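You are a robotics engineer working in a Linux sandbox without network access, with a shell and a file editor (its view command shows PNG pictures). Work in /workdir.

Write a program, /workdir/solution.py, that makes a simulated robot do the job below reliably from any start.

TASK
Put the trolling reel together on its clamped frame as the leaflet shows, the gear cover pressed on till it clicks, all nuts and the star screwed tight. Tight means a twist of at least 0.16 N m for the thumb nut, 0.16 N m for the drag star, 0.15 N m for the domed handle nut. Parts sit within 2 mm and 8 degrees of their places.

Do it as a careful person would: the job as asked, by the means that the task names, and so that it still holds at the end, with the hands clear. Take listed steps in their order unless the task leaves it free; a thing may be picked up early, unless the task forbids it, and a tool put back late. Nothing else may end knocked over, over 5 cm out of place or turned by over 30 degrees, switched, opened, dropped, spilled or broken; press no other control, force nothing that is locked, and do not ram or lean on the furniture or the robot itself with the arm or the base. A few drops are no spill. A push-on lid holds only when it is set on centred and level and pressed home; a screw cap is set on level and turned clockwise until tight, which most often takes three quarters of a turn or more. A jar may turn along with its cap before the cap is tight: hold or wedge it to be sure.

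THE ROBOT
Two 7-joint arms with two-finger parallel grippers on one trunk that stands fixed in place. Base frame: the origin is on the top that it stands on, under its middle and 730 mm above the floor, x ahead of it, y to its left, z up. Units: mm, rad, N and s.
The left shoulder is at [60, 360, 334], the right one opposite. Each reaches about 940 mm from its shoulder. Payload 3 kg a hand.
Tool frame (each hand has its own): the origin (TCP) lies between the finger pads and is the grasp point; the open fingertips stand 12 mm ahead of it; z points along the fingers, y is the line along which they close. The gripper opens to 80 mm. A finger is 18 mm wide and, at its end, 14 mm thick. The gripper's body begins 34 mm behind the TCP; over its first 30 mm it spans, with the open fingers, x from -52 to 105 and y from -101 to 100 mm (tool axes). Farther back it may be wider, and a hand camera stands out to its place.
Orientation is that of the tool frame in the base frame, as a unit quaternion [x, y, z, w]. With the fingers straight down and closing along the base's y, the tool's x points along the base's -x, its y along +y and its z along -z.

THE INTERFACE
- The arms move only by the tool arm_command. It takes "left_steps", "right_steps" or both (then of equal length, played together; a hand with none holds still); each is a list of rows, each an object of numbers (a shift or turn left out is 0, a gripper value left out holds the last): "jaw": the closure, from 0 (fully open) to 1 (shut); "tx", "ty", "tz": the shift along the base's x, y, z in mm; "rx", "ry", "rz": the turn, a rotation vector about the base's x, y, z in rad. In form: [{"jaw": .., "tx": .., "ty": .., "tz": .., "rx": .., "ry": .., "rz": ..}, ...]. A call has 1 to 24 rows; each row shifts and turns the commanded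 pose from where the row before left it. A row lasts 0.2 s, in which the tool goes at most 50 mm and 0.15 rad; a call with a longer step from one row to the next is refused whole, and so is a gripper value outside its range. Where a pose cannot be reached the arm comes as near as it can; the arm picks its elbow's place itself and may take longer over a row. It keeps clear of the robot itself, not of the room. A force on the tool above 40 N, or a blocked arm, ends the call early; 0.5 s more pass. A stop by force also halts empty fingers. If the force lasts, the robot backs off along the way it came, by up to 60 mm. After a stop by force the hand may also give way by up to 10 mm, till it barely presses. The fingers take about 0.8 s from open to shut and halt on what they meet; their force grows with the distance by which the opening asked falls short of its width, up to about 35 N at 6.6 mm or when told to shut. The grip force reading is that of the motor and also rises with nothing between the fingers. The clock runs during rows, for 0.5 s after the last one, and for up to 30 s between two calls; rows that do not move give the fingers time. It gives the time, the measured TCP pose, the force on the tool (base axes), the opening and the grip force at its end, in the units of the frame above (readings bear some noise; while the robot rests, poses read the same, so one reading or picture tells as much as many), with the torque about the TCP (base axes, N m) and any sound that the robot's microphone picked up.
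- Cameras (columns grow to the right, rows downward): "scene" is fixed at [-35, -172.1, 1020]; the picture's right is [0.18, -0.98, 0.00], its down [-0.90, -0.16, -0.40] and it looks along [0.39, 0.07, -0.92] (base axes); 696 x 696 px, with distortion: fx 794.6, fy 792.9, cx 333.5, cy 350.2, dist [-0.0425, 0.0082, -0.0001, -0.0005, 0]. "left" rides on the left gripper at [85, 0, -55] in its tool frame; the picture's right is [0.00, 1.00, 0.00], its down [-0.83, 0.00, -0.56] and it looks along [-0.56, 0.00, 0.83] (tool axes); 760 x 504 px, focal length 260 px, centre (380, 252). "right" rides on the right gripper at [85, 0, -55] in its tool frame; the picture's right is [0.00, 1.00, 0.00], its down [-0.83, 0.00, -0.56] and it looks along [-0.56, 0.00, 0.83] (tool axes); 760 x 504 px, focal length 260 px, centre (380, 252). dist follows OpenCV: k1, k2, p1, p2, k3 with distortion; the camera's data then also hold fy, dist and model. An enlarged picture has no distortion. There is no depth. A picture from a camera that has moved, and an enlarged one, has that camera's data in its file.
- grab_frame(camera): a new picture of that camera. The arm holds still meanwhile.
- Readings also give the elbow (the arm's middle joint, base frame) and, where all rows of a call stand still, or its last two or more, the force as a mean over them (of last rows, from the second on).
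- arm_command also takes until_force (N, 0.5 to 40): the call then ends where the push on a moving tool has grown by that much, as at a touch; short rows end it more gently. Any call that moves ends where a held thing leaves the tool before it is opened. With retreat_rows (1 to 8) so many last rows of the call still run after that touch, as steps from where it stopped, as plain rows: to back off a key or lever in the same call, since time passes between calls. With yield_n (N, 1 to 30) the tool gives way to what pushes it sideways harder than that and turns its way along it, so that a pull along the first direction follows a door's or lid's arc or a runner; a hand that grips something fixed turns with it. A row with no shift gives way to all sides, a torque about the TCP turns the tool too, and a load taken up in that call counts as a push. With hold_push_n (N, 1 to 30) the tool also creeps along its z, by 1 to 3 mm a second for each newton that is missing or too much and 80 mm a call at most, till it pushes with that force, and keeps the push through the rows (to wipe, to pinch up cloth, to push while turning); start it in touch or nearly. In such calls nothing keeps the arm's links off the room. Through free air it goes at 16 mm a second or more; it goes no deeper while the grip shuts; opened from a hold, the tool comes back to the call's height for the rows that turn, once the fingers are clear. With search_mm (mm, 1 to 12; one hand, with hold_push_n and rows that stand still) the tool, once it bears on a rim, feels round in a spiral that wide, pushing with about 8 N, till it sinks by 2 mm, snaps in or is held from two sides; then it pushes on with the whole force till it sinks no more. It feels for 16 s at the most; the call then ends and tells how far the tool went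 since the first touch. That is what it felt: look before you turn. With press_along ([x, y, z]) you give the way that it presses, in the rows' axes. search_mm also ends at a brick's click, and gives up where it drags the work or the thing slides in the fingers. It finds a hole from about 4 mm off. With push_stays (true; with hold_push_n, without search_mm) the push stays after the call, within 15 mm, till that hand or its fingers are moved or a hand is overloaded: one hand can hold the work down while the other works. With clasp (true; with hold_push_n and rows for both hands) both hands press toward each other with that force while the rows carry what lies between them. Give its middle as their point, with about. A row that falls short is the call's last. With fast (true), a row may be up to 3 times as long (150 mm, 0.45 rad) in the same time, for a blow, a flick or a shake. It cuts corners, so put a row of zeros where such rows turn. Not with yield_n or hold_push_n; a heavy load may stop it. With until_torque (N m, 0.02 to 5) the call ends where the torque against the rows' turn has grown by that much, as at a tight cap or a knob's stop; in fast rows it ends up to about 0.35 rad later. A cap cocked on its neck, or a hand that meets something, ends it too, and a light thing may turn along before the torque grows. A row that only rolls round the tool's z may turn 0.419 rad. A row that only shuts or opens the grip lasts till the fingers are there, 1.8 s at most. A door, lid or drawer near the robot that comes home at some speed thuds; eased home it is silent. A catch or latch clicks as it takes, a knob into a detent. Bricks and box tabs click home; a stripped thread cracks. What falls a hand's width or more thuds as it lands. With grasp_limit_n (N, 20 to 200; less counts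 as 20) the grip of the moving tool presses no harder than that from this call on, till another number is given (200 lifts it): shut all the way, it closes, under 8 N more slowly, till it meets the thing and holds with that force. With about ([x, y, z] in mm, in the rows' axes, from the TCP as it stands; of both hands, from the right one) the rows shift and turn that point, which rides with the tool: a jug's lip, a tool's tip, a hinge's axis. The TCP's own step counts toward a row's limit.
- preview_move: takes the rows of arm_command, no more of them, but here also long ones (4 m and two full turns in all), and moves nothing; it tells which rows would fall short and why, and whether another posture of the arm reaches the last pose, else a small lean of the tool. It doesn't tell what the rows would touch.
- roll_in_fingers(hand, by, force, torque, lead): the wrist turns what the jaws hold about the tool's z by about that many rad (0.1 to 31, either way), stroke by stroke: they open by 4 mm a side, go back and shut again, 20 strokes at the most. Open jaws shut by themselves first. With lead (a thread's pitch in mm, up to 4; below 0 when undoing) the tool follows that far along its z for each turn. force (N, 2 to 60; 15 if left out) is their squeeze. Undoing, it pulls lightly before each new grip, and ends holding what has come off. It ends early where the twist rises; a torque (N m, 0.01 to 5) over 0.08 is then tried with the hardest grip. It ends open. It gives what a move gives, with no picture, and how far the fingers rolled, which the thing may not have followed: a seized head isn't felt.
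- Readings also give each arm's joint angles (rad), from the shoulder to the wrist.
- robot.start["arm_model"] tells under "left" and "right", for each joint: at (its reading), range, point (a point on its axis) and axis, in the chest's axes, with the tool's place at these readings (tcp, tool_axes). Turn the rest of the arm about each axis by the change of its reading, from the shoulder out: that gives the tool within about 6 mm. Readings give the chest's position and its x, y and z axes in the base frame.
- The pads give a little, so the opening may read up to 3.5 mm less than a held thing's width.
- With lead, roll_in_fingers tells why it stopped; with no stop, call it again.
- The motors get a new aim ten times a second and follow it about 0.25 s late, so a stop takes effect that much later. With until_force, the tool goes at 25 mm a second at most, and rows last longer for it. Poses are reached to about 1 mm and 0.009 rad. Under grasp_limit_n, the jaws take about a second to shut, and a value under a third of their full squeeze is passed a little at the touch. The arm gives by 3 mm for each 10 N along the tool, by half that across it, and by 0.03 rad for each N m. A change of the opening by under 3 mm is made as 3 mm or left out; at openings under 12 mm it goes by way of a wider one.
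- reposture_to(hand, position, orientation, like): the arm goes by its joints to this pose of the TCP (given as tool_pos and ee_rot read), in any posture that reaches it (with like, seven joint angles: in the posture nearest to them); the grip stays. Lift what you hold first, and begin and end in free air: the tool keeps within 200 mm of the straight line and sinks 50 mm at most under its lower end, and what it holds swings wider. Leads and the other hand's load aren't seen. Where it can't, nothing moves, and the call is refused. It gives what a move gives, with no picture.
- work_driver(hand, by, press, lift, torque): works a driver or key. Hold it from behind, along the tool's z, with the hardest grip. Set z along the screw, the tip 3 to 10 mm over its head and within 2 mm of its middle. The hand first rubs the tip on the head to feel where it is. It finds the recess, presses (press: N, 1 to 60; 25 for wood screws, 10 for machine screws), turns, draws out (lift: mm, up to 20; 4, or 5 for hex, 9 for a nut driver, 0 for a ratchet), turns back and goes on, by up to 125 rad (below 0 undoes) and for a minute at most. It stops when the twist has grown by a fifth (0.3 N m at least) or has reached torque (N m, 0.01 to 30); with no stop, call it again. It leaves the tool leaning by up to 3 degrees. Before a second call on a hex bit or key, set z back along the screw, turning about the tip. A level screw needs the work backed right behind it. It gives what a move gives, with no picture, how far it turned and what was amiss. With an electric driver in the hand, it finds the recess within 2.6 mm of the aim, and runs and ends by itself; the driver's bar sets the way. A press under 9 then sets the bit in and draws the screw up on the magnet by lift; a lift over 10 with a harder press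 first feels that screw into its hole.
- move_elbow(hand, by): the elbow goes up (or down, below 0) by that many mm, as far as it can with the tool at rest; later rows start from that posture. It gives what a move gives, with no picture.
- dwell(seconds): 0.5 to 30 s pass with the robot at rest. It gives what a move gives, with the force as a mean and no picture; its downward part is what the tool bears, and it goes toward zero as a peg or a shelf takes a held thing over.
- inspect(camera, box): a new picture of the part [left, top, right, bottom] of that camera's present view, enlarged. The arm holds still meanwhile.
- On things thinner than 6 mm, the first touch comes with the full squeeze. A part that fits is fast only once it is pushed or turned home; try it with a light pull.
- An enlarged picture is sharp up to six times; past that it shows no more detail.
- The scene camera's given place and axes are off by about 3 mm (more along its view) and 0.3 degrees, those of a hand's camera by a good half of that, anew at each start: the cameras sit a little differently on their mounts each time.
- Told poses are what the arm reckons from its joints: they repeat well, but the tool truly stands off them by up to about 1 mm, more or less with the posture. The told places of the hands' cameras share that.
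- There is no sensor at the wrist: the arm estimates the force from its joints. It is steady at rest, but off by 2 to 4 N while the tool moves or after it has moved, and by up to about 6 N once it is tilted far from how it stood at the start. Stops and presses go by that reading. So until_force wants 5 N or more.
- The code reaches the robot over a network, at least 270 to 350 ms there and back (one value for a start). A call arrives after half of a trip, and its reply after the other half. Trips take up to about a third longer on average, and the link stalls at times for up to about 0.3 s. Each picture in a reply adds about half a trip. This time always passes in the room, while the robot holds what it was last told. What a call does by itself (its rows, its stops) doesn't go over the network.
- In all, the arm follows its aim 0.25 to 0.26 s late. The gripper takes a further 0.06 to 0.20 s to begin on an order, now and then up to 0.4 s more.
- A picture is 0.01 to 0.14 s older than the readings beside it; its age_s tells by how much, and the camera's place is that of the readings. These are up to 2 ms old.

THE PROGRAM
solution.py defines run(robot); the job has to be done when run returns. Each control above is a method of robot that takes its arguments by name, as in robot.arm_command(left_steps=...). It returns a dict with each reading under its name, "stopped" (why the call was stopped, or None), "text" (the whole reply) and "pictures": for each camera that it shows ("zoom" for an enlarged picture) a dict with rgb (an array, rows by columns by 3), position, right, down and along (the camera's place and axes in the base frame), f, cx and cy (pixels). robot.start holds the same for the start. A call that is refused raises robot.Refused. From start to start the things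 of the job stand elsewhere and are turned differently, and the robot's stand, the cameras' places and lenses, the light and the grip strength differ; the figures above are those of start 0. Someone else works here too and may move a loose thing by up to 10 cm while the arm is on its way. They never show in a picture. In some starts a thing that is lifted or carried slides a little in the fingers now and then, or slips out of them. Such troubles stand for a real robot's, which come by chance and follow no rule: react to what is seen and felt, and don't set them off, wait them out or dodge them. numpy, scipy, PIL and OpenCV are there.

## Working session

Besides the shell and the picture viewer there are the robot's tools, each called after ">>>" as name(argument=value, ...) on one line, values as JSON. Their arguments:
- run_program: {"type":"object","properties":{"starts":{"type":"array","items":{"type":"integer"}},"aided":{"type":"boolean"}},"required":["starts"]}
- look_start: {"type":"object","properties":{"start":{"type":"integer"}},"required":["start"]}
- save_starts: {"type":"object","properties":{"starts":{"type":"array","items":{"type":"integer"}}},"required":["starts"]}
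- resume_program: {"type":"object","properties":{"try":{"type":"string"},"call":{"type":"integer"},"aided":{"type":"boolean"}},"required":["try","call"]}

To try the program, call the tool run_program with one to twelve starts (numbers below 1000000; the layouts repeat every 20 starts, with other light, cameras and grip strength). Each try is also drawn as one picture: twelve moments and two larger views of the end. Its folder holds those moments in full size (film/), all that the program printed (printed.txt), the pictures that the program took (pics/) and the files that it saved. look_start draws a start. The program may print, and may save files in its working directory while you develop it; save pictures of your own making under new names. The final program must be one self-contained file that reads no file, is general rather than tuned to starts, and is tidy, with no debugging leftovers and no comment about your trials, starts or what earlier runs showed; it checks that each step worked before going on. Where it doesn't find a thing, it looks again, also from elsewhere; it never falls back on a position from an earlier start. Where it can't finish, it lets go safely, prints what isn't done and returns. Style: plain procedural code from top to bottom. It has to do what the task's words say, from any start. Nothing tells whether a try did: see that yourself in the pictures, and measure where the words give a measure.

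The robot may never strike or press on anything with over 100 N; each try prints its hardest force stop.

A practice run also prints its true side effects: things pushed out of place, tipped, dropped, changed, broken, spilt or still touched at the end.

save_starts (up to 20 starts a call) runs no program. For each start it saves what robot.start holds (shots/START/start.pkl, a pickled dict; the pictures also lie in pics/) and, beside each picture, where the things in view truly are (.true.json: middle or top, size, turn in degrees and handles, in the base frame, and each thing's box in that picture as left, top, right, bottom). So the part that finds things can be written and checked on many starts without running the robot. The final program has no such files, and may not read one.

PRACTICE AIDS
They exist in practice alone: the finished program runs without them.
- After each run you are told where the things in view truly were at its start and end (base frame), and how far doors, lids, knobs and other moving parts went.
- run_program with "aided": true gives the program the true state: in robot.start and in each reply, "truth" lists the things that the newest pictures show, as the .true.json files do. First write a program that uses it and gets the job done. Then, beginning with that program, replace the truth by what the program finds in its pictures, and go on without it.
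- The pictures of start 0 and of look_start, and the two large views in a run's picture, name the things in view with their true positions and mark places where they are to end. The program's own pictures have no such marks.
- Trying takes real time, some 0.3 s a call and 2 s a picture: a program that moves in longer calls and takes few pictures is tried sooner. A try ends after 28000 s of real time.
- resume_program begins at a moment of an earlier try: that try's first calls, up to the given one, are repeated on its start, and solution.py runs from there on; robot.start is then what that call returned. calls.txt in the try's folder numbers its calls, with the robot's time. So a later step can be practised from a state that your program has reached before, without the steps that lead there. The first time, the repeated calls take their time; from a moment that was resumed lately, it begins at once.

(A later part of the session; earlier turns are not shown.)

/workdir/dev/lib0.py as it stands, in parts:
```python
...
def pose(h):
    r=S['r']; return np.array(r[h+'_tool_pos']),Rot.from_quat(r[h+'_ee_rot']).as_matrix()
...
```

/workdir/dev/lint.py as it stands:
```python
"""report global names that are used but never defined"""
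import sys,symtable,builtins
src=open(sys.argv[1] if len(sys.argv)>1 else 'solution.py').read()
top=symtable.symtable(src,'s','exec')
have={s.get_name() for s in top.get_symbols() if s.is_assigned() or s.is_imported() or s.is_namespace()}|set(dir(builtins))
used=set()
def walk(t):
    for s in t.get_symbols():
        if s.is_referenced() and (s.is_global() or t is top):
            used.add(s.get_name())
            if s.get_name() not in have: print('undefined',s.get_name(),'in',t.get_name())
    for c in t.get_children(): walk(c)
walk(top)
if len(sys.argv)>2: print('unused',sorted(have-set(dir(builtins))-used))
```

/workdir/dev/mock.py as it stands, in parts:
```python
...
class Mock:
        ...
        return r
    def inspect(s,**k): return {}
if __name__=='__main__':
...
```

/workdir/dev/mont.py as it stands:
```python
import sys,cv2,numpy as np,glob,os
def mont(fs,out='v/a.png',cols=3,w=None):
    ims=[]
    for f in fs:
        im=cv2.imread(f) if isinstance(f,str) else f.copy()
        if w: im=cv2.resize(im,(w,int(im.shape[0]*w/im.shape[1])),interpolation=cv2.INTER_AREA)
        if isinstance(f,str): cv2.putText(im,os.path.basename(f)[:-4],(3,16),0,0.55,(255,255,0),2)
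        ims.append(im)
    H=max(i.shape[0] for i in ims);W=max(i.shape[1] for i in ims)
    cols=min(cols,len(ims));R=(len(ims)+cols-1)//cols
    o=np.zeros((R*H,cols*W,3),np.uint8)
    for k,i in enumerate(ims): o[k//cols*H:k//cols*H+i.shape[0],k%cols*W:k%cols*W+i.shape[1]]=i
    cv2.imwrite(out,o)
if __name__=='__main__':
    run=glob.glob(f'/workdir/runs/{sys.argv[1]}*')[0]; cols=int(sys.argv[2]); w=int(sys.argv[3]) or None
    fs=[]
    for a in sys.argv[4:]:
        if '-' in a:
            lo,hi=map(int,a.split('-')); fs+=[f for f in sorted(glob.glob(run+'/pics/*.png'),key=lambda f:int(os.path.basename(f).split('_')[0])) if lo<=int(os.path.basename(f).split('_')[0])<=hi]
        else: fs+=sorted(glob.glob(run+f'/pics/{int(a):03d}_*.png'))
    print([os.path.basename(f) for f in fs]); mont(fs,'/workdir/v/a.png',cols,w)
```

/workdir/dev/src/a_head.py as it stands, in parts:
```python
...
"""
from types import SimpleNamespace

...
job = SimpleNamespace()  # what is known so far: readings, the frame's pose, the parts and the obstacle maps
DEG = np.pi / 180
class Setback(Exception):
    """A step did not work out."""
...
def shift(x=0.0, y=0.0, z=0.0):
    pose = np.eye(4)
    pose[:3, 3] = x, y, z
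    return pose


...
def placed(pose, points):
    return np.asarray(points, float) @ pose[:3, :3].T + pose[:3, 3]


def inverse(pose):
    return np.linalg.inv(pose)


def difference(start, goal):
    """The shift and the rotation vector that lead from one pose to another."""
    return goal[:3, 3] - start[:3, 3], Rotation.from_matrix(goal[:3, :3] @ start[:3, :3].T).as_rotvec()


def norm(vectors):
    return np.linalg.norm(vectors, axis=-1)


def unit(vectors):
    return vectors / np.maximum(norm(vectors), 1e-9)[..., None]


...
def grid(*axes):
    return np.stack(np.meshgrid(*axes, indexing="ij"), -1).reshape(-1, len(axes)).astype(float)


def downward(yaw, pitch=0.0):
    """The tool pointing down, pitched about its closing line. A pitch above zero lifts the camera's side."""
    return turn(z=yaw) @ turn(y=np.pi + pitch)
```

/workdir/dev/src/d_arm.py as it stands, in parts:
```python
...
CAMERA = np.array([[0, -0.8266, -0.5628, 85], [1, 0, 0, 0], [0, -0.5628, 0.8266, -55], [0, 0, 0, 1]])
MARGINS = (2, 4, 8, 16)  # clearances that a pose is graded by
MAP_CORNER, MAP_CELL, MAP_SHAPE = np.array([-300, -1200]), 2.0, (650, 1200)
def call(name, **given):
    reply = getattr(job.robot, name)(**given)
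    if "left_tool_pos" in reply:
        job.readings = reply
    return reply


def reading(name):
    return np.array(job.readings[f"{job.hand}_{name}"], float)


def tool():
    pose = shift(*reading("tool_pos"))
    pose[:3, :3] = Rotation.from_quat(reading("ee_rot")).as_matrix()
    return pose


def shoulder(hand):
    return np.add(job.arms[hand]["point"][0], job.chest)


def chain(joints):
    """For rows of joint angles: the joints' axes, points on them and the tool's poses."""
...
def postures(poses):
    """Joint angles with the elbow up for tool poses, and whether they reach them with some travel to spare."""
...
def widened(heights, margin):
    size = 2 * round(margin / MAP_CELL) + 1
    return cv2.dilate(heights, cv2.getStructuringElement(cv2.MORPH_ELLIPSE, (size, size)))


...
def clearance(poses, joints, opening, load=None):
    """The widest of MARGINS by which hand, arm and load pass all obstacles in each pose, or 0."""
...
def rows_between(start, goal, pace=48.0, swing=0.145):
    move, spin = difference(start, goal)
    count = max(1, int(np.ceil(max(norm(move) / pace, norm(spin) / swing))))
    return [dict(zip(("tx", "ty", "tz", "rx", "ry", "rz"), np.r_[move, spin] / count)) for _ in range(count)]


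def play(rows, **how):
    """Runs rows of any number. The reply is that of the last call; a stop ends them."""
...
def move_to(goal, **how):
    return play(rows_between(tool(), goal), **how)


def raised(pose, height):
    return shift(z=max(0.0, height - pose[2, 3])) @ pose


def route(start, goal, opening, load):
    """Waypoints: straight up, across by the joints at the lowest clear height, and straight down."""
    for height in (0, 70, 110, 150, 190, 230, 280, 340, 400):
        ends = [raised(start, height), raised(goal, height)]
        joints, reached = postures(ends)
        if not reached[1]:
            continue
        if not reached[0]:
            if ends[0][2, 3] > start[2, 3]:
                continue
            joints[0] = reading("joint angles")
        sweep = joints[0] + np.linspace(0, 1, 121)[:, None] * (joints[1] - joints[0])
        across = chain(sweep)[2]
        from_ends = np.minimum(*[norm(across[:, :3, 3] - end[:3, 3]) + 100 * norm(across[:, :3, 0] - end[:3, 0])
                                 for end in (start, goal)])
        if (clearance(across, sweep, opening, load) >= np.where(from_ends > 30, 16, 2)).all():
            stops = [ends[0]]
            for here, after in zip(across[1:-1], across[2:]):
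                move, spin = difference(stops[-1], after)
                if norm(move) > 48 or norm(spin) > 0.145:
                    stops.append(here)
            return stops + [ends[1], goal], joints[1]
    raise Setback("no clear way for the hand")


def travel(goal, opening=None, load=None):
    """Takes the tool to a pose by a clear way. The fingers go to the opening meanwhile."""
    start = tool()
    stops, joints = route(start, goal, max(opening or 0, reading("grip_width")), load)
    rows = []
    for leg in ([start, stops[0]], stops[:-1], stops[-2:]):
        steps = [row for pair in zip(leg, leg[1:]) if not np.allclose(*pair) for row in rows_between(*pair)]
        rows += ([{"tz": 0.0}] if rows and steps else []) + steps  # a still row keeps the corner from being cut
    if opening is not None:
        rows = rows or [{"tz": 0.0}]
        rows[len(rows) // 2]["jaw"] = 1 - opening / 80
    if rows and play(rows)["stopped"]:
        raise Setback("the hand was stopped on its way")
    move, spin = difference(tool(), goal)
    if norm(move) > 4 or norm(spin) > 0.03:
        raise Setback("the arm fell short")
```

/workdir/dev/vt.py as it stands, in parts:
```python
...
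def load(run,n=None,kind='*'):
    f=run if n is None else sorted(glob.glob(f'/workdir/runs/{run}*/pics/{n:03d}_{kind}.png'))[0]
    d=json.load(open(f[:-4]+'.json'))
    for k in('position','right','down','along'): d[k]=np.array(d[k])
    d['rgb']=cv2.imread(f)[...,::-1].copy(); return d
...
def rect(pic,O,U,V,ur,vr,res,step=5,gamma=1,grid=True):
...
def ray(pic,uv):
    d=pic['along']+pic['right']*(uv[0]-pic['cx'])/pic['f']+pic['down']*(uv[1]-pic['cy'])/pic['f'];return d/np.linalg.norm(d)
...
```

View /workdir/v/a.png

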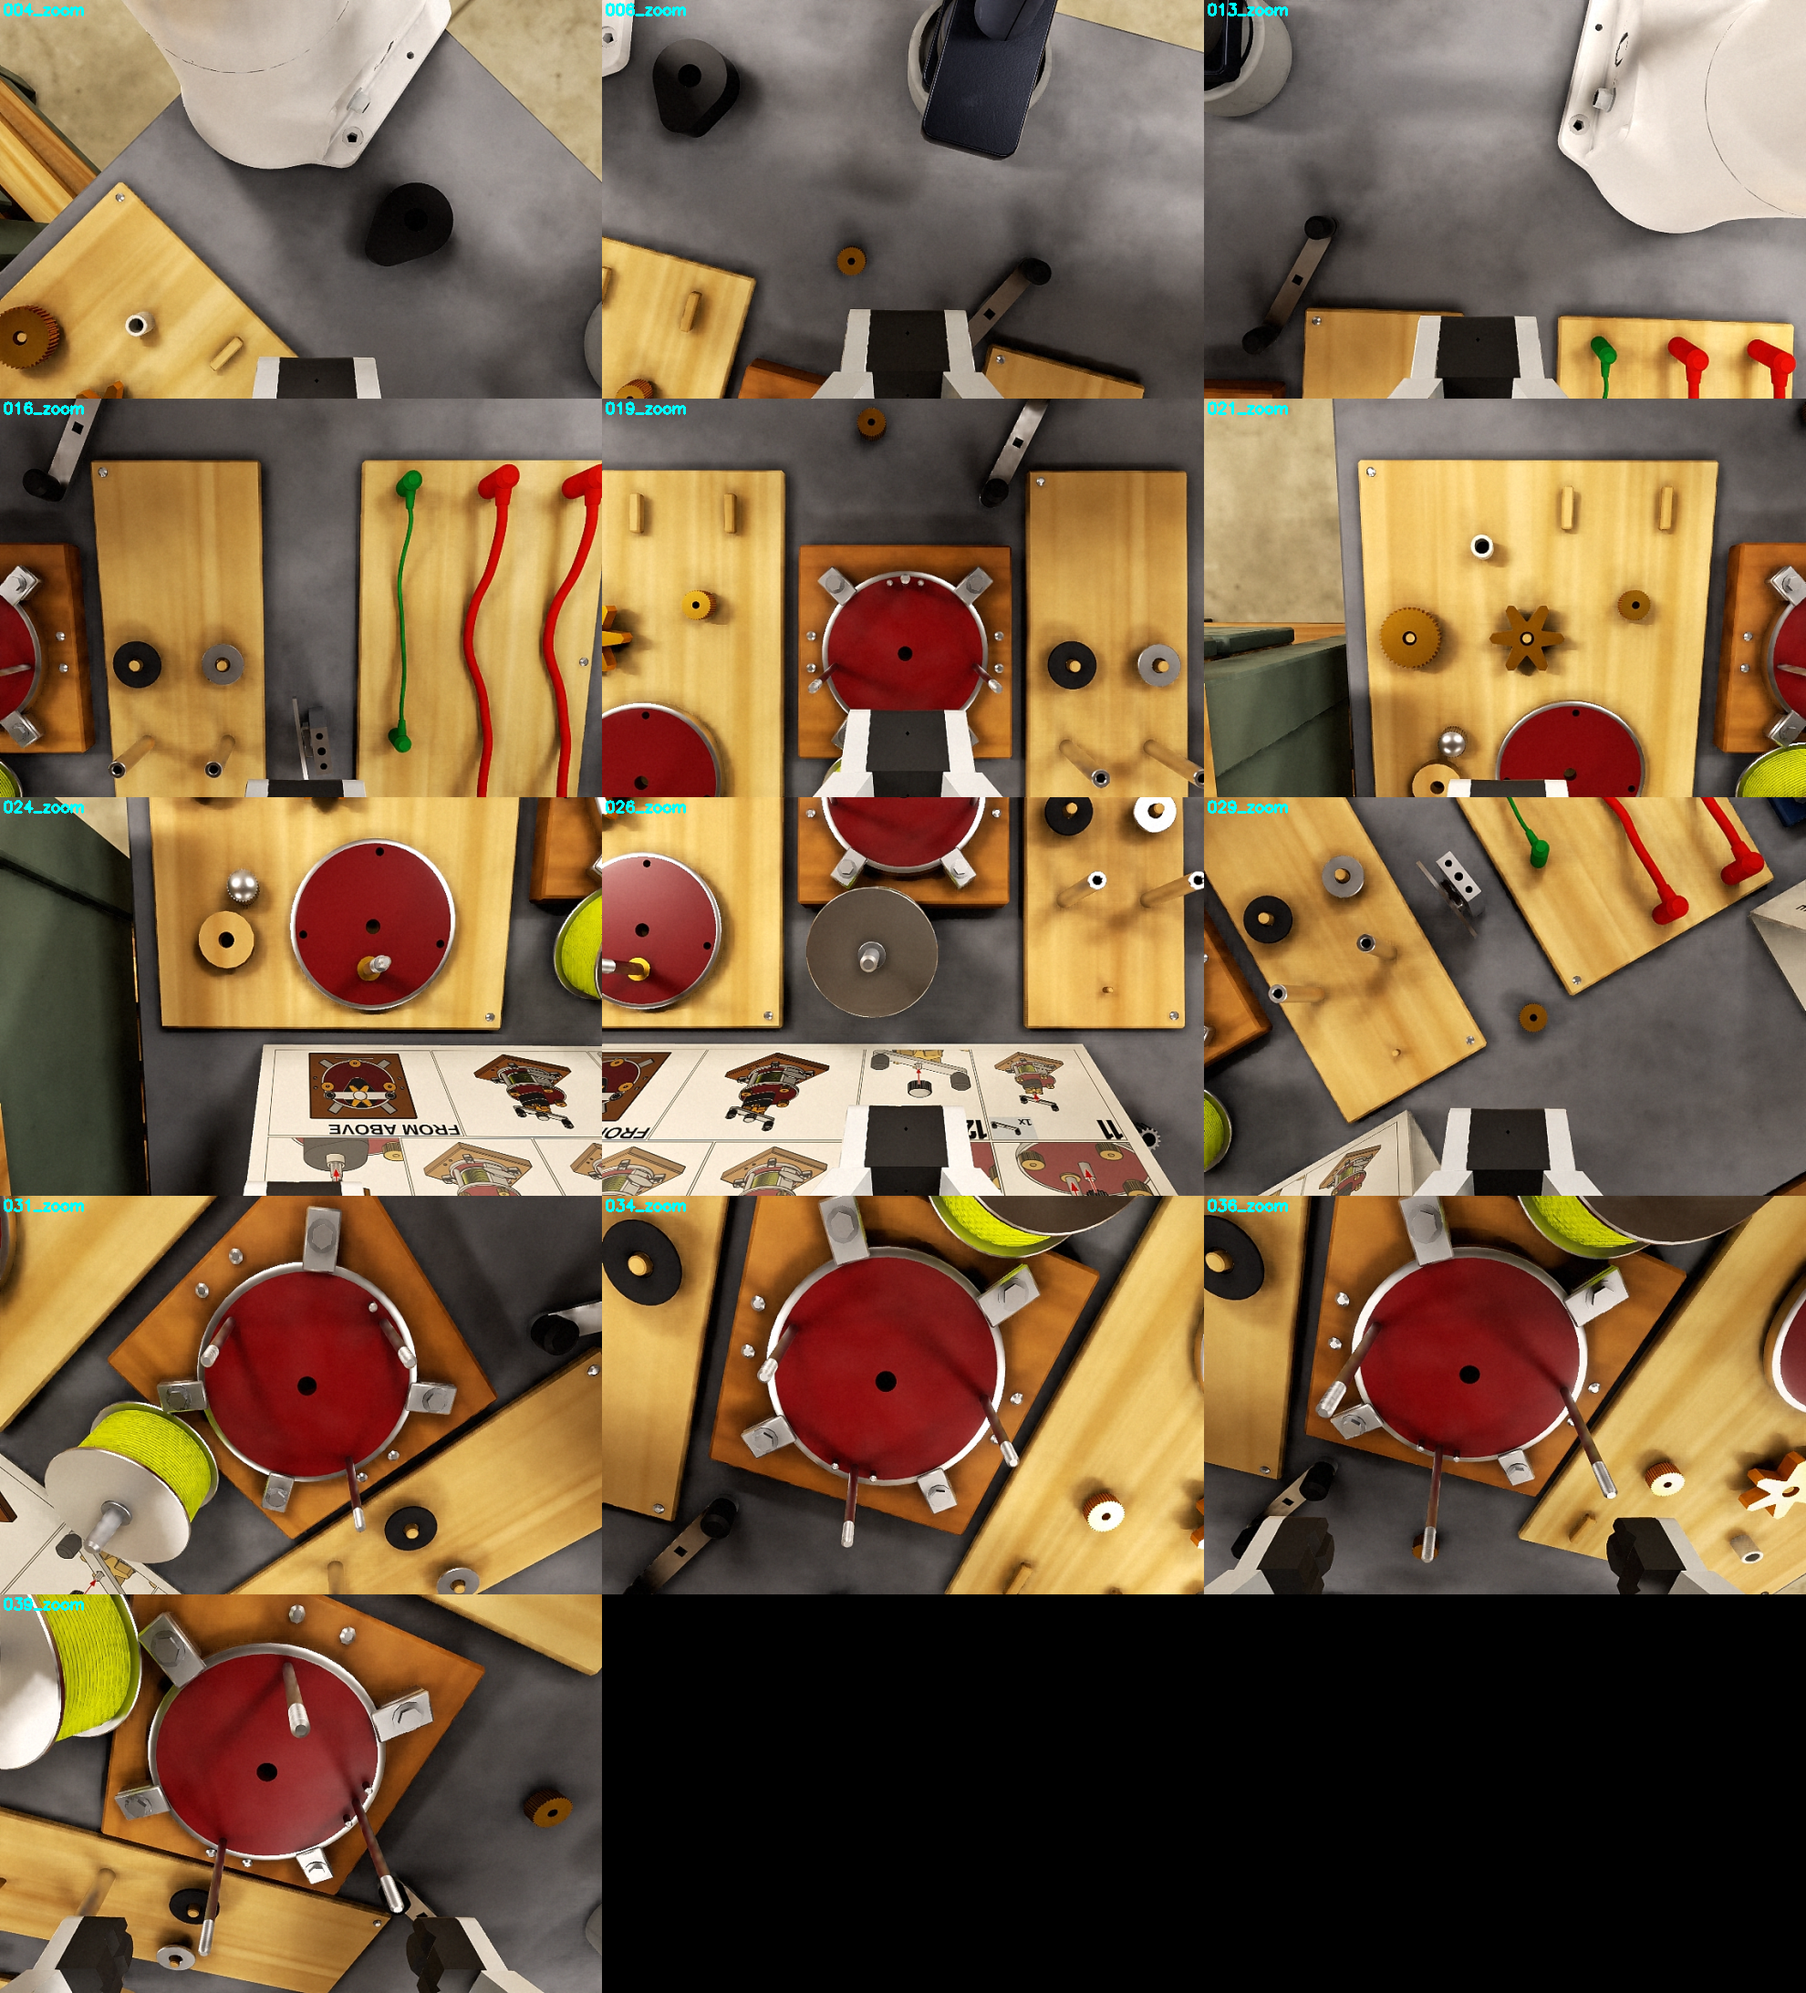

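```bash
cd /workdir; python3 - <<'E'
import sys; sys.path.insert(0,'dev')
from vt import *
# pole: planes through camera and two image points of the pole (400px montage coordinates)
obs={2:[(95,300),(0,372)],5:[(140,250),(0,392)],17:[(163,310),(150,400)],18:[(150,290),(112,352)],1:[(170,310),(172,385)]}
N=[];D=[]
for n,(a,b) in obs.items():
    p=load(f'shots/{n}/pics/000_scene.png');print(n,p['position'])
    k=696/400;nn=np.cross(ray(p,np.array(a)*k),ray(p,np.array(b)*k));nn/=np.linalg.norm(nn);N.append(nn);D.append(nn@p['position'])
N=np.array(N);D=np.array(D)
for z in(100,300,500,700): print(z,np.linalg.lstsq(N[:,:2],D-N[:,2]*z,rcond=None)[0])
ims=[]
ims.append(rect(load('015_start17',21),[0,0,16],[0,-1,0],[1,0,0],(100,400),(180,480),.4,step=10))
ims.append(rect(load('015_start17',26),[0,0,12],[0,-1,0],[1,0,0],(-220,80),(300,600),.4,step=10))
ims.append(rect(load('015_start17',19),[0,0,22],[0,-1,0],[1,0,0],(-125,175),(170,470),.4,step=10))
ims.append(rect(load('015_start17',24),[0,0,18],[0,-1,0],[1,0,0],(130,430),(300,600),.4,step=10))
mont(ims,cols=2)
E
```

```text
2 [  79.  -195.1 1069.4]
5 [  79.3 -132.8 1086.8]
17 [ -56.8  -54.9 1069.4]
18 [ -52.4  -98.6 1420. ]
1 [ -75.6  -31.8 1070. ]
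100 [-50.90280876  16.56981339]
300 [-72.50850415   6.87392629]
500 [-94.11419954  -2.82196081]
700 [-115.71989492  -12.51784791]
```

View /workdir/v/a.png

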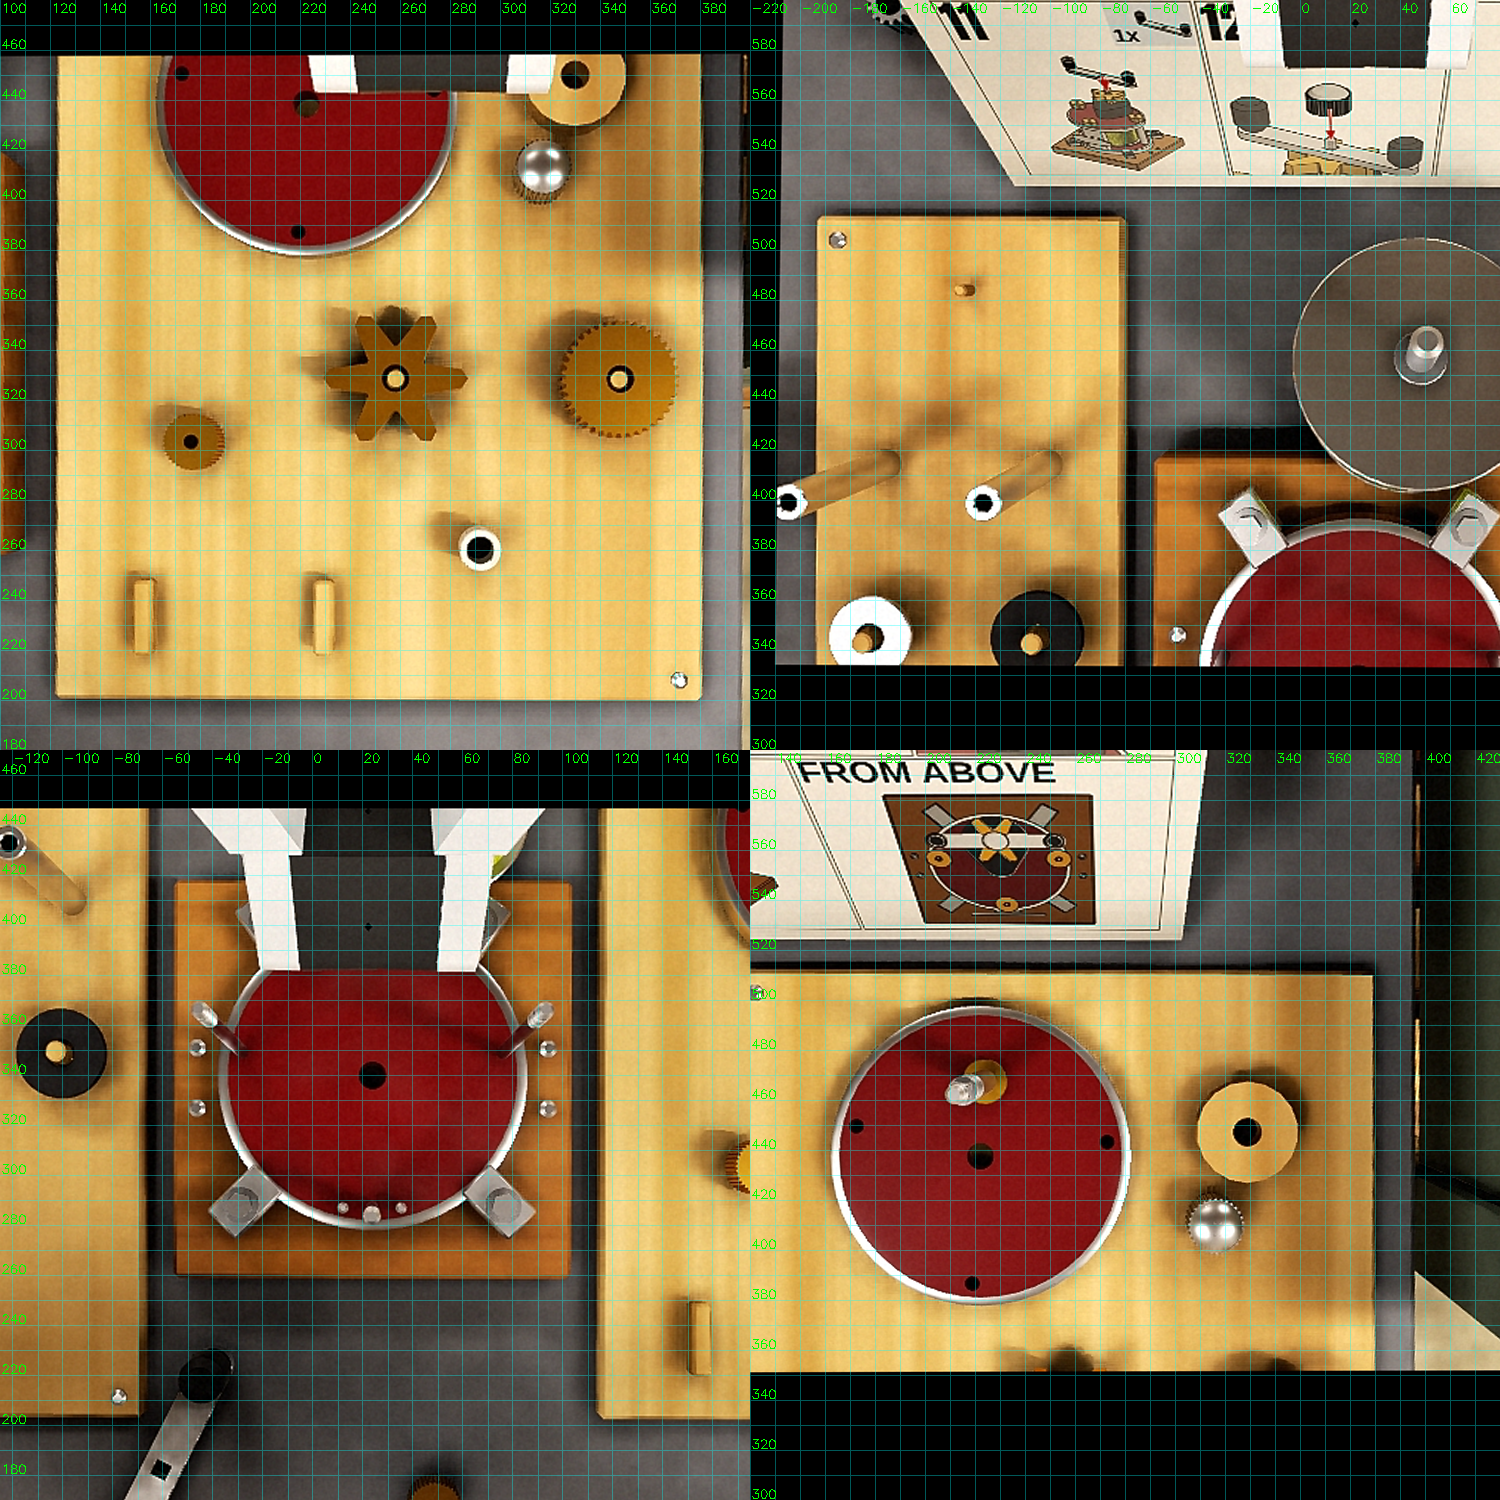

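```bash
cd /workdir
python3 - <<'E'
p='dev/src/d_arm.py';s=open(p).read()
i=s.index('def route(')
s=s[:i]+'''def route(start, goal, opening, load):
    """The lowest clear way up, across by the joints and down: its two corners and the posture at the second."""
    for height in (0, 70, 110, 150, 190, 230, 280, 340, 400):
        corners = [raised(start, height), raised(goal, height)]
        joints, reached = postures(corners)
        if corners[0][2, 3] == start[2, 3]:
            joints[0], reached[0] = reading("joint angles"), True
        if reached.all():
            sweep = np.linspace(joints[0], joints[1], 8 + int(40 * np.abs(joints[1] - joints[0]).max()))
            across = chain(sweep)[2]
            from_ends = np.minimum(*[norm(across[:, :3, 3] - end[:3, 3]) + 100 * norm(across[:, :3, 0] - end[:3, 0])
                                     for end in (start, goal)])
            if (clearance(across, sweep, opening, load) >= np.where(from_ends > 30, 16, 2)).all():
                return *corners, joints[1]
    raise Setback("there is no clear way for the hand")


def checked(reply):
    if reply["stopped"]:
        raise Setback("the hand was stopped on its way")


def travel(goal, opening=None, load=None):
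    """Takes the tool to a pose by a clear way. The fingers go to the opening as it sets off."""
    start = tool()
    lifted, above, joints = route(start, goal, max(opening or 0, reading("grip_width")), load)
    rows = rows_between(start, lifted) if lifted[2, 3] > start[2, 3] else []
    if opening is not None and abs(opening - reading("grip_width")) > 2:
        rows.append({"tz": 1.0, "jaw": 1 - opening / 80})
    if rows:
        checked(play(rows))
    try:
        checked(call("reposture_to", hand=job.hand, position=above[:3, 3], like=joints,
                     orientation=Rotation.from_matrix(above[:3, :3]).as_quat()))
    except job.robot.Refused as reason:
        raise Setback(f"the arm cannot go there: {reason}") from None
    if above[2, 3] > goal[2, 3]:
        checked(move_to(goal))

'''
open(p,'w').write(s)
p='dev/mock.py';s=open(p).read()
s=s.replace("    def inspect(","""    def reposture_to(s,hand,position,orientation,like):
        r=s.r=dict(s.r);s.calls+=1;r['clock']=round(r['clock']+1+np.abs(like-r[hand+'_joint angles']).max()/.7,1)
        r[hand+'_tool_pos']=position;r[hand+'_ee_rot']=orientation;r[hand+'_joint angles']=like;return r
    def inspect(""")
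open(p,'w').write(s)
E
cat > dev/survey2.py <<'E'

def fixtures():
    H=np.zeros(MAP_SHAPE,np.float32)
    X,Y=np.meshgrid(MAP_CORNER[0]+MAP_CELL*np.arange(MAP_SHAPE[0]),MAP_CORNER[1]+MAP_CELL*np.arange(MAP_SHAPE[1]),indexing='ij')
    x,y=X-job.frame[0,3],Y-job.frame[1,3]
    H[(x>-400)&(x<300)&(y>-360)&(y<600)]=60
    H[np.hypot(x,y)<60]=105
    for t in job.robot.start['truth']:
        if 'spool' in t['name'] or 'plate' in t['name']: H[np.hypot(X-t['centre'][0],Y-t['centre'][1])<50]=105
    H=np.maximum(H,np.where((x>183)&(y<150)&(y>-276),np.minimum((x-183)*1.73,275),0))
    H=np.maximum(H,np.where((x>183)&(y>440),np.minimum((x-183)*1.73,275),0))
    H[(x>-15)&(y<-400)]=170
    H[(X<72)&(abs(Y)<50)]=110
    H[(X<-10)&(abs(Y)<30)]=900
    H[np.hypot(X-60,Y-360)<110]=700
    H=H.astype(np.float32)
    job.link_map=widened(H,70)
    H[np.hypot(X-60,Y+360)<75]=420
    job.maps={m:widened(H,m) for m in MARGINS}
def project(cam,P):
    d=placed(inverse(cam),P);return 259.6*d[...,:2]/d[...,2:]+[380,252]
def snap(P):
    u=project(tool()@CAMERA,P);lo,hi=u.min(0),u.max(0);c=(lo+hi)/2;s=np.maximum((hi-lo)/2,[63,42])
    lo,hi=np.maximum(c-s,0),np.minimum(c+s,[760,504])
    job.robot.inspect(camera='right',box=[int(v) for v in (*lo,*hi)])
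def best(opts,opening,margin=16):
    P=np.array([o[0] for o in opts]);q,ok=postures(P)
    cost=np.array([o[1] for o in opts])+np.abs(q-reading('joint angles')).max(1)
    ok[ok]=clearance(P[ok],q[ok],opening)>=margin
    for i in np.argsort(np.where(ok,cost,99))[:4]:
        if not ok[i]: break
        try:
            t=job.readings['clock'];dq=np.abs(q[i]-reading('joint angles')).max();travel(P[i],opening)
            print('dt %.1f dq %.2f'%(job.readings['clock']-t,dq),'err',np.round(difference(P[i],tool())[0],1),'qerr %.2f'%np.abs(reading('joint angles')-q[i]).max());return P[i]
        except Setback as e: print('setback',e,np.round(P[i][:3,3]),np.round(q[i],2))
    print('NO POSE')
def run(robot):
    import time
    job.robot=robot;job.readings=robot.start;job.arms=robot.start['arm_model'];job.chest=np.array(robot.start['chest position'])
    T=robot.start['truth']
    g=[t for t in T if t['name']=='main gear'] or [t for t in T if t['name']=='black drag washer']
    fy=g[0]['centre'][1]+(322 if g[0]['name']=='main gear' else -125)
    job.frame=shift(340,fy,0);fixtures()
    t0=time.time()
    job.hand='left';m=job.maps,job.link_map;job.maps={k:0*m[1] for k in MARGINS};job.link_map=0*m[1]
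    travel(shift(300,640,400)@downward(60*DEG));job.maps,job.link_map=m
    job.hand='right'
    for ix,x in enumerate((110,300,490)):
        for y in (-250,0,250)[::1 if ix%2==0 else -1]:
            opts=[]
            for dx in (0,40,80,120,160):
              for yaw in np.arange(0,360,15)*DEG:
                for pitch in (15,25,35,45):
                    R=downward(yaw,pitch*DEG)
                    c=np.array([x,fy+y,330.]);out=unit((c-shoulder('right'))*[1,1,0]);r=norm((c-shoulder('right'))[:2])
                    c=c+dx*(out*(1 if r<450 else -1) if x>200 or r<300 else np.array([.8,-.6,0]))
                    opts.append((shift(*(c-placed(R,CAMERA[:3,3])))@R,dx/40+abs(pitch-15)/20+.6*abs(np.sin(yaw))))
            best(opts,80)
            u=project(tool()@CAMERA,[x,fy+y,0]);u=np.clip(u,[210,140],[550,364])
            robot.inspect(camera='right',box=[int(u[0]-210),int(u[1]-140),int(u[0]+210),int(u[1]+140)])
    for z,yaws in ((240,(0,150)),(140,(150,60,-30))):
        for yaw in yaws:
            c=np.array([280,fy+360]);c=c*max(1,335/norm(c))+[60,-360];goal=shift(*c,z)@downward(yaw*DEG+np.arctan2(c[1]+360,c[0]-60))
            best([(goal,0)],80,4)
            snap(placed(job.frame,grid([-62,62],[-62,62],[30,103])))
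    seen={}
    for t in T+robot.grab_frame(camera='scene')['truth']: seen[t['name'],tuple(t['centre'])]=t
    kinds=[k for k in seen if k[0].startswith(('reel ','wound','small pin','main gear','black drag','steel w','white sp','thumb','gear cover','drag star','domed'))]
    rs=np.random.RandomState(int(abs(sum(k[1][0] for k in kinds))))
    kinds=[k for k in kinds if seen[k]['tilt']>3 or rs.rand()<.55]
    while kinds:
        k=min(kinds,key=lambda k:norm(np.array(k[1])-tool()[:3,3]));kinds.remove(k);t=seen[k];c=np.array(k[1],float);top=t['foot_top_z'][1]
        rad=max(t['size'])/2+12 if 'size' in t else 40
        opts=[]
        for yaw in np.arange(0,360,15)*DEG:
            for pitch in (0,15,30,40,-15,-30):
                R=downward(yaw,pitch*DEG);opts.append((shift(c[0],c[1],max(top+25,75))@R,abs(pitch)/8))
        print(k[0],end=' ');P=best(opts,60,4)
        if P is None: continue
        box=c+grid([-rad,rad],[-rad,rad],[-(top-c[2]),top-c[2]])
        snap(box)
        if best([(shift(z=dz)@P@shift(x=-55,z=-30),dz/30) for dz in (20,50,90)],60,4) is not None: snap(box)
    print('real',time.time()-t0)
E
cat dev/src/a_head.py dev/src/d_arm.py dev/survey2.py > solution.py; python3 dev/lint.py; sed -i 's/    def inspect(s,\*\*k): return {}/    def inspect(s,**k): return {}\n    def grab_frame(s,**k): return s.start/' dev/mock.py; python3 dev/mock.py 0 6 | cut -c1-150 | grep -v '^dt' | head -40; python3 -c "
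import json;print(json.load(open('shots/0/pics/000_scene.true.json'))[2])"
```

```text
gear cover dt 3.5 dq 0.39 err [0. 0. 0.] qerr 0.00
reel foot dt 2.9 dq 0.61 err [0. 0. 0.] qerr 0.00
small pinion dt 3.4 dq 1.00 err [0. 0. 0.] qerr 0.00
reel handle dt 3.6 dq 1.14 err [0. 0. 0.] qerr 0.00
thumb nut setback there is no clear way for the hand [ 207. -183.   75.] [ 1.   -0.02  0.    2.93 -0.41  0.73 -0.19]
thumb nut dt 3.5 dq 0.39 err [0. 0. 0.] qerr 0.00
drag star dt 3.5 dq 0.38 err [0. 0. 0.] qerr 0.00
real 9.12614369392395
black drag washer dt 4.4 dq 0.68 err [0. 0. 0.] qerr 0.00
thumb nut dt 1.6 dq 0.40 err [0. 0. 0.] qerr 0.00
thumb nut dt 1.2 dq 0.17 err [0. 0. 0.] qerr 0.00
thumb nut dt 2.9 dq 0.63 err [0. 0. 0.] qerr 0.00
reel foot NO POSE
small pinion dt 5.5 dq 1.44 err [0. 0. 0.] qerr 0.00
real 7.423149585723877Traceback (most recent call last):
  File "<string>", line 2, in <module>
    import json;print(json.load(open('shots/0/pics/000_scene.true.json'))[2])
                      ~~~~~~~~~~~~~~~~~~~~~~~~~~~~~~~~~~~~~~~~~~~~~~~~~~~^^^
KeyError: 2
```

```bash
cd /workdir; python3 - <<'E'
p='dev/src/d_arm.py';s=open(p).read()
i=s.index('def raised(');j=s.index('def checked(')
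s=s[:i]+'''def corner(pose, joints, height):
    """A pose in reach at the height over the given one, and its posture. Near the shoulder it lies farther out."""
    if pose[2, 3] >= height:
        return pose, joints
    outward = unit((pose[:3, 3] - shoulder(job.hand)) * [1, 1, 0])
    poses = [shift(*(out * outward + [0, 0, height - pose[2, 3]])) @ pose for out in (0, 15, 30, 50, 80, -20, -50)]
    found, reached = postures(poses)
    reached &= np.abs(found[:, 6] - joints[6]) < 2
    return (poses[reached.argmax()], found[reached.argmax()]) if reached.any() else (pose, joints)


def route(start, goal, opening, load):
    """The lowest clear way up, across by the joints and down: its two corners and the posture at the second."""
    first, last = reading("joint angles"), postures(goal)[0][0]
    for height in (0, 70, 110, 150, 190, 230, 280, 340, 400):
        (lifted, second), (above, third) = corner(start, first, height), corner(goal, last, height)
        sweep = np.vstack([np.linspace(first, second, 20), np.linspace(third, last, 20),
                           np.linspace(second, third, 8 + int(40 * np.abs(third - second).max()))])
        poses = np.vstack([np.linspace(start, lifted, 20), np.linspace(above, goal, 20), chain(sweep[40:])[2]])
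        aside = [norm(poses[:, :2, 3] - end[:2, 3]) + 100 * norm(poses[:, :3, 0] - end[:3, 0]) for end in (start, goal)]
        needed = np.select([aside[0] < 5, np.minimum(*aside) < 30], [0, 2], 16)
        if (clearance(poses, sweep, opening, load) >= needed).all():
            return lifted, above, third
    raise Setback("there is no clear way for the hand")


'''+s[j:]
open(p,'w').write(s)
p='dev/survey2.py';s=open(p).read()
s=s.replace("(0,15,30,40,-15,-30)","(0,15,30,45,55,-15,-30)")
open(p,'w').write(s)
E
cat dev/src/a_head.py dev/src/d_arm.py dev/survey2.py > solution.py; python3 dev/lint.py; python3 dev/mock.py 0 6 10 13 19 | cut -c1-150 | grep -v 'qerr' | head -40; python3 -c "
import json;d=json.load(open('shots/0/pics/000_scene.true.json'));print(d.keys(),d['things'][2])"
```

```text
real 10.367728471755981
reel foot NO POSE
real 9.385299682617188
reel head plate NO POSE
NO POSE
real 12.312687635421753
reel head plate NO POSE
real 11.56856083869934
NO POSE
black drag washer setback there is no clear way for the hand [350. 100.  75.] [ 1.01  0.43 -0.    2.24 -0.    0.47 -0.04]
setback there is no clear way for the hand [350. 100.  75.] [ 1.01  0.43  0.    2.24 -0.    0.47  0.22]
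setback there is no clear way for the hand [350. 100.  75.] [ 1.01  0.43  0.    2.24  0.    0.47 -0.3 ]
setback there is no clear way for the hand [350. 100.  75.] [ 1.01  0.43  0.    2.24  0.    0.47 -0.56]
NO POSE
reel pillar setback there is no clear way for the hand [415. 100.  89.] [ 0.91  0.48 -0.    2.1  -0.    0.56  0.91]
setback there is no clear way for the hand [415. 100.  89.] [ 0.91  0.48  0.    2.1  -0.    0.56  0.65]
setback there is no clear way for the hand [415. 100.  89.] [ 0.91  0.48  0.    2.1  -0.    0.56  0.39]
setback there is no clear way for the hand [415. 100.  89.] [ 0.91  0.48  0.    2.1  -0.    0.56  0.13]
NO POSE
reel pillar setback there is no clear way for the hand [415. 165.  89.] [ 0.98  0.6   0.    1.89 -0.    0.66  0.19]
setback there is no clear way for the hand [415. 165.  89.] [ 0.98  0.6   0.    1.89 -0.    0.66  0.45]
setback there is no clear way for the hand [415. 165.  89.] [ 0.98  0.6  -0.    1.89 -0.    0.66  0.71]
setback there is no clear way for the hand [415. 165.  89.] [ 0.98  0.6   0.    1.89 -0.    0.66  0.98]
NO POSE
reel foot setback there is no clear way for the hand [445. 193.  89.] [ 0.96  0.7   0.    1.71 -0.    0.74  0.18]
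setback there is no clear way for the hand [445. 193.  89.] [ 0.96  0.7   0.    1.71 -0.    0.74  0.44]
setback there is no clear way for the hand [445. 193.  89.] [ 0.96  0.7  -0.    1.71 -0.    0.74  0.7 ]
setback there is no clear way for the hand [445. 193.  89.] [ 0.96  0.7  -0.    1.71 -0.    0.74  0.96]
NO POSE
real 21.685478687286377
dict_keys(['time_s', 'things']) {'name': 'reel foot', 'centre': [534.0, 174.0, 28.0], 'size': [68.0, 22.0, 56.0], 'yaw': -138.0, 'tilt': 0, 'foot_top_z': [0.0, 56.0], 'box': [151, 213, 185, 257]}
```

```bash
cd /workdir; python3 - <<'E'
p='dev/src/d_arm.py';s=open(p).read()
s=s.replace("    for height in (0, 70, 110, 150, 190, 230, 280, 340, 400):\n","    for margin, height in product((16, 4), (0, 70, 110, 150, 190, 230, 280, 340, 400)):\n").replace("[0, 2], 16)","[0, 2], margin)")
open(p,'w').write(s)
p='dev/src/a_head.py';s=open(p).read()
s=s.replace("from types import","from itertools import product\nfrom types import")
open(p,'w').write(s)
E
cat dev/src/a_head.py dev/src/d_arm.py dev/survey2.py > solution.py; python3 dev/lint.py; python3 dev/mock.py 19 | cut -c1-150 | grep -v 'qerr' | head; sed -i "s/print('dt %.1f/print(' '*400+'\\\\r','dt %.1f/" /dev/null
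```

```text
NO POSE
real 11.242788791656494
sed: couldn't edit /dev/null: not a regular file
```

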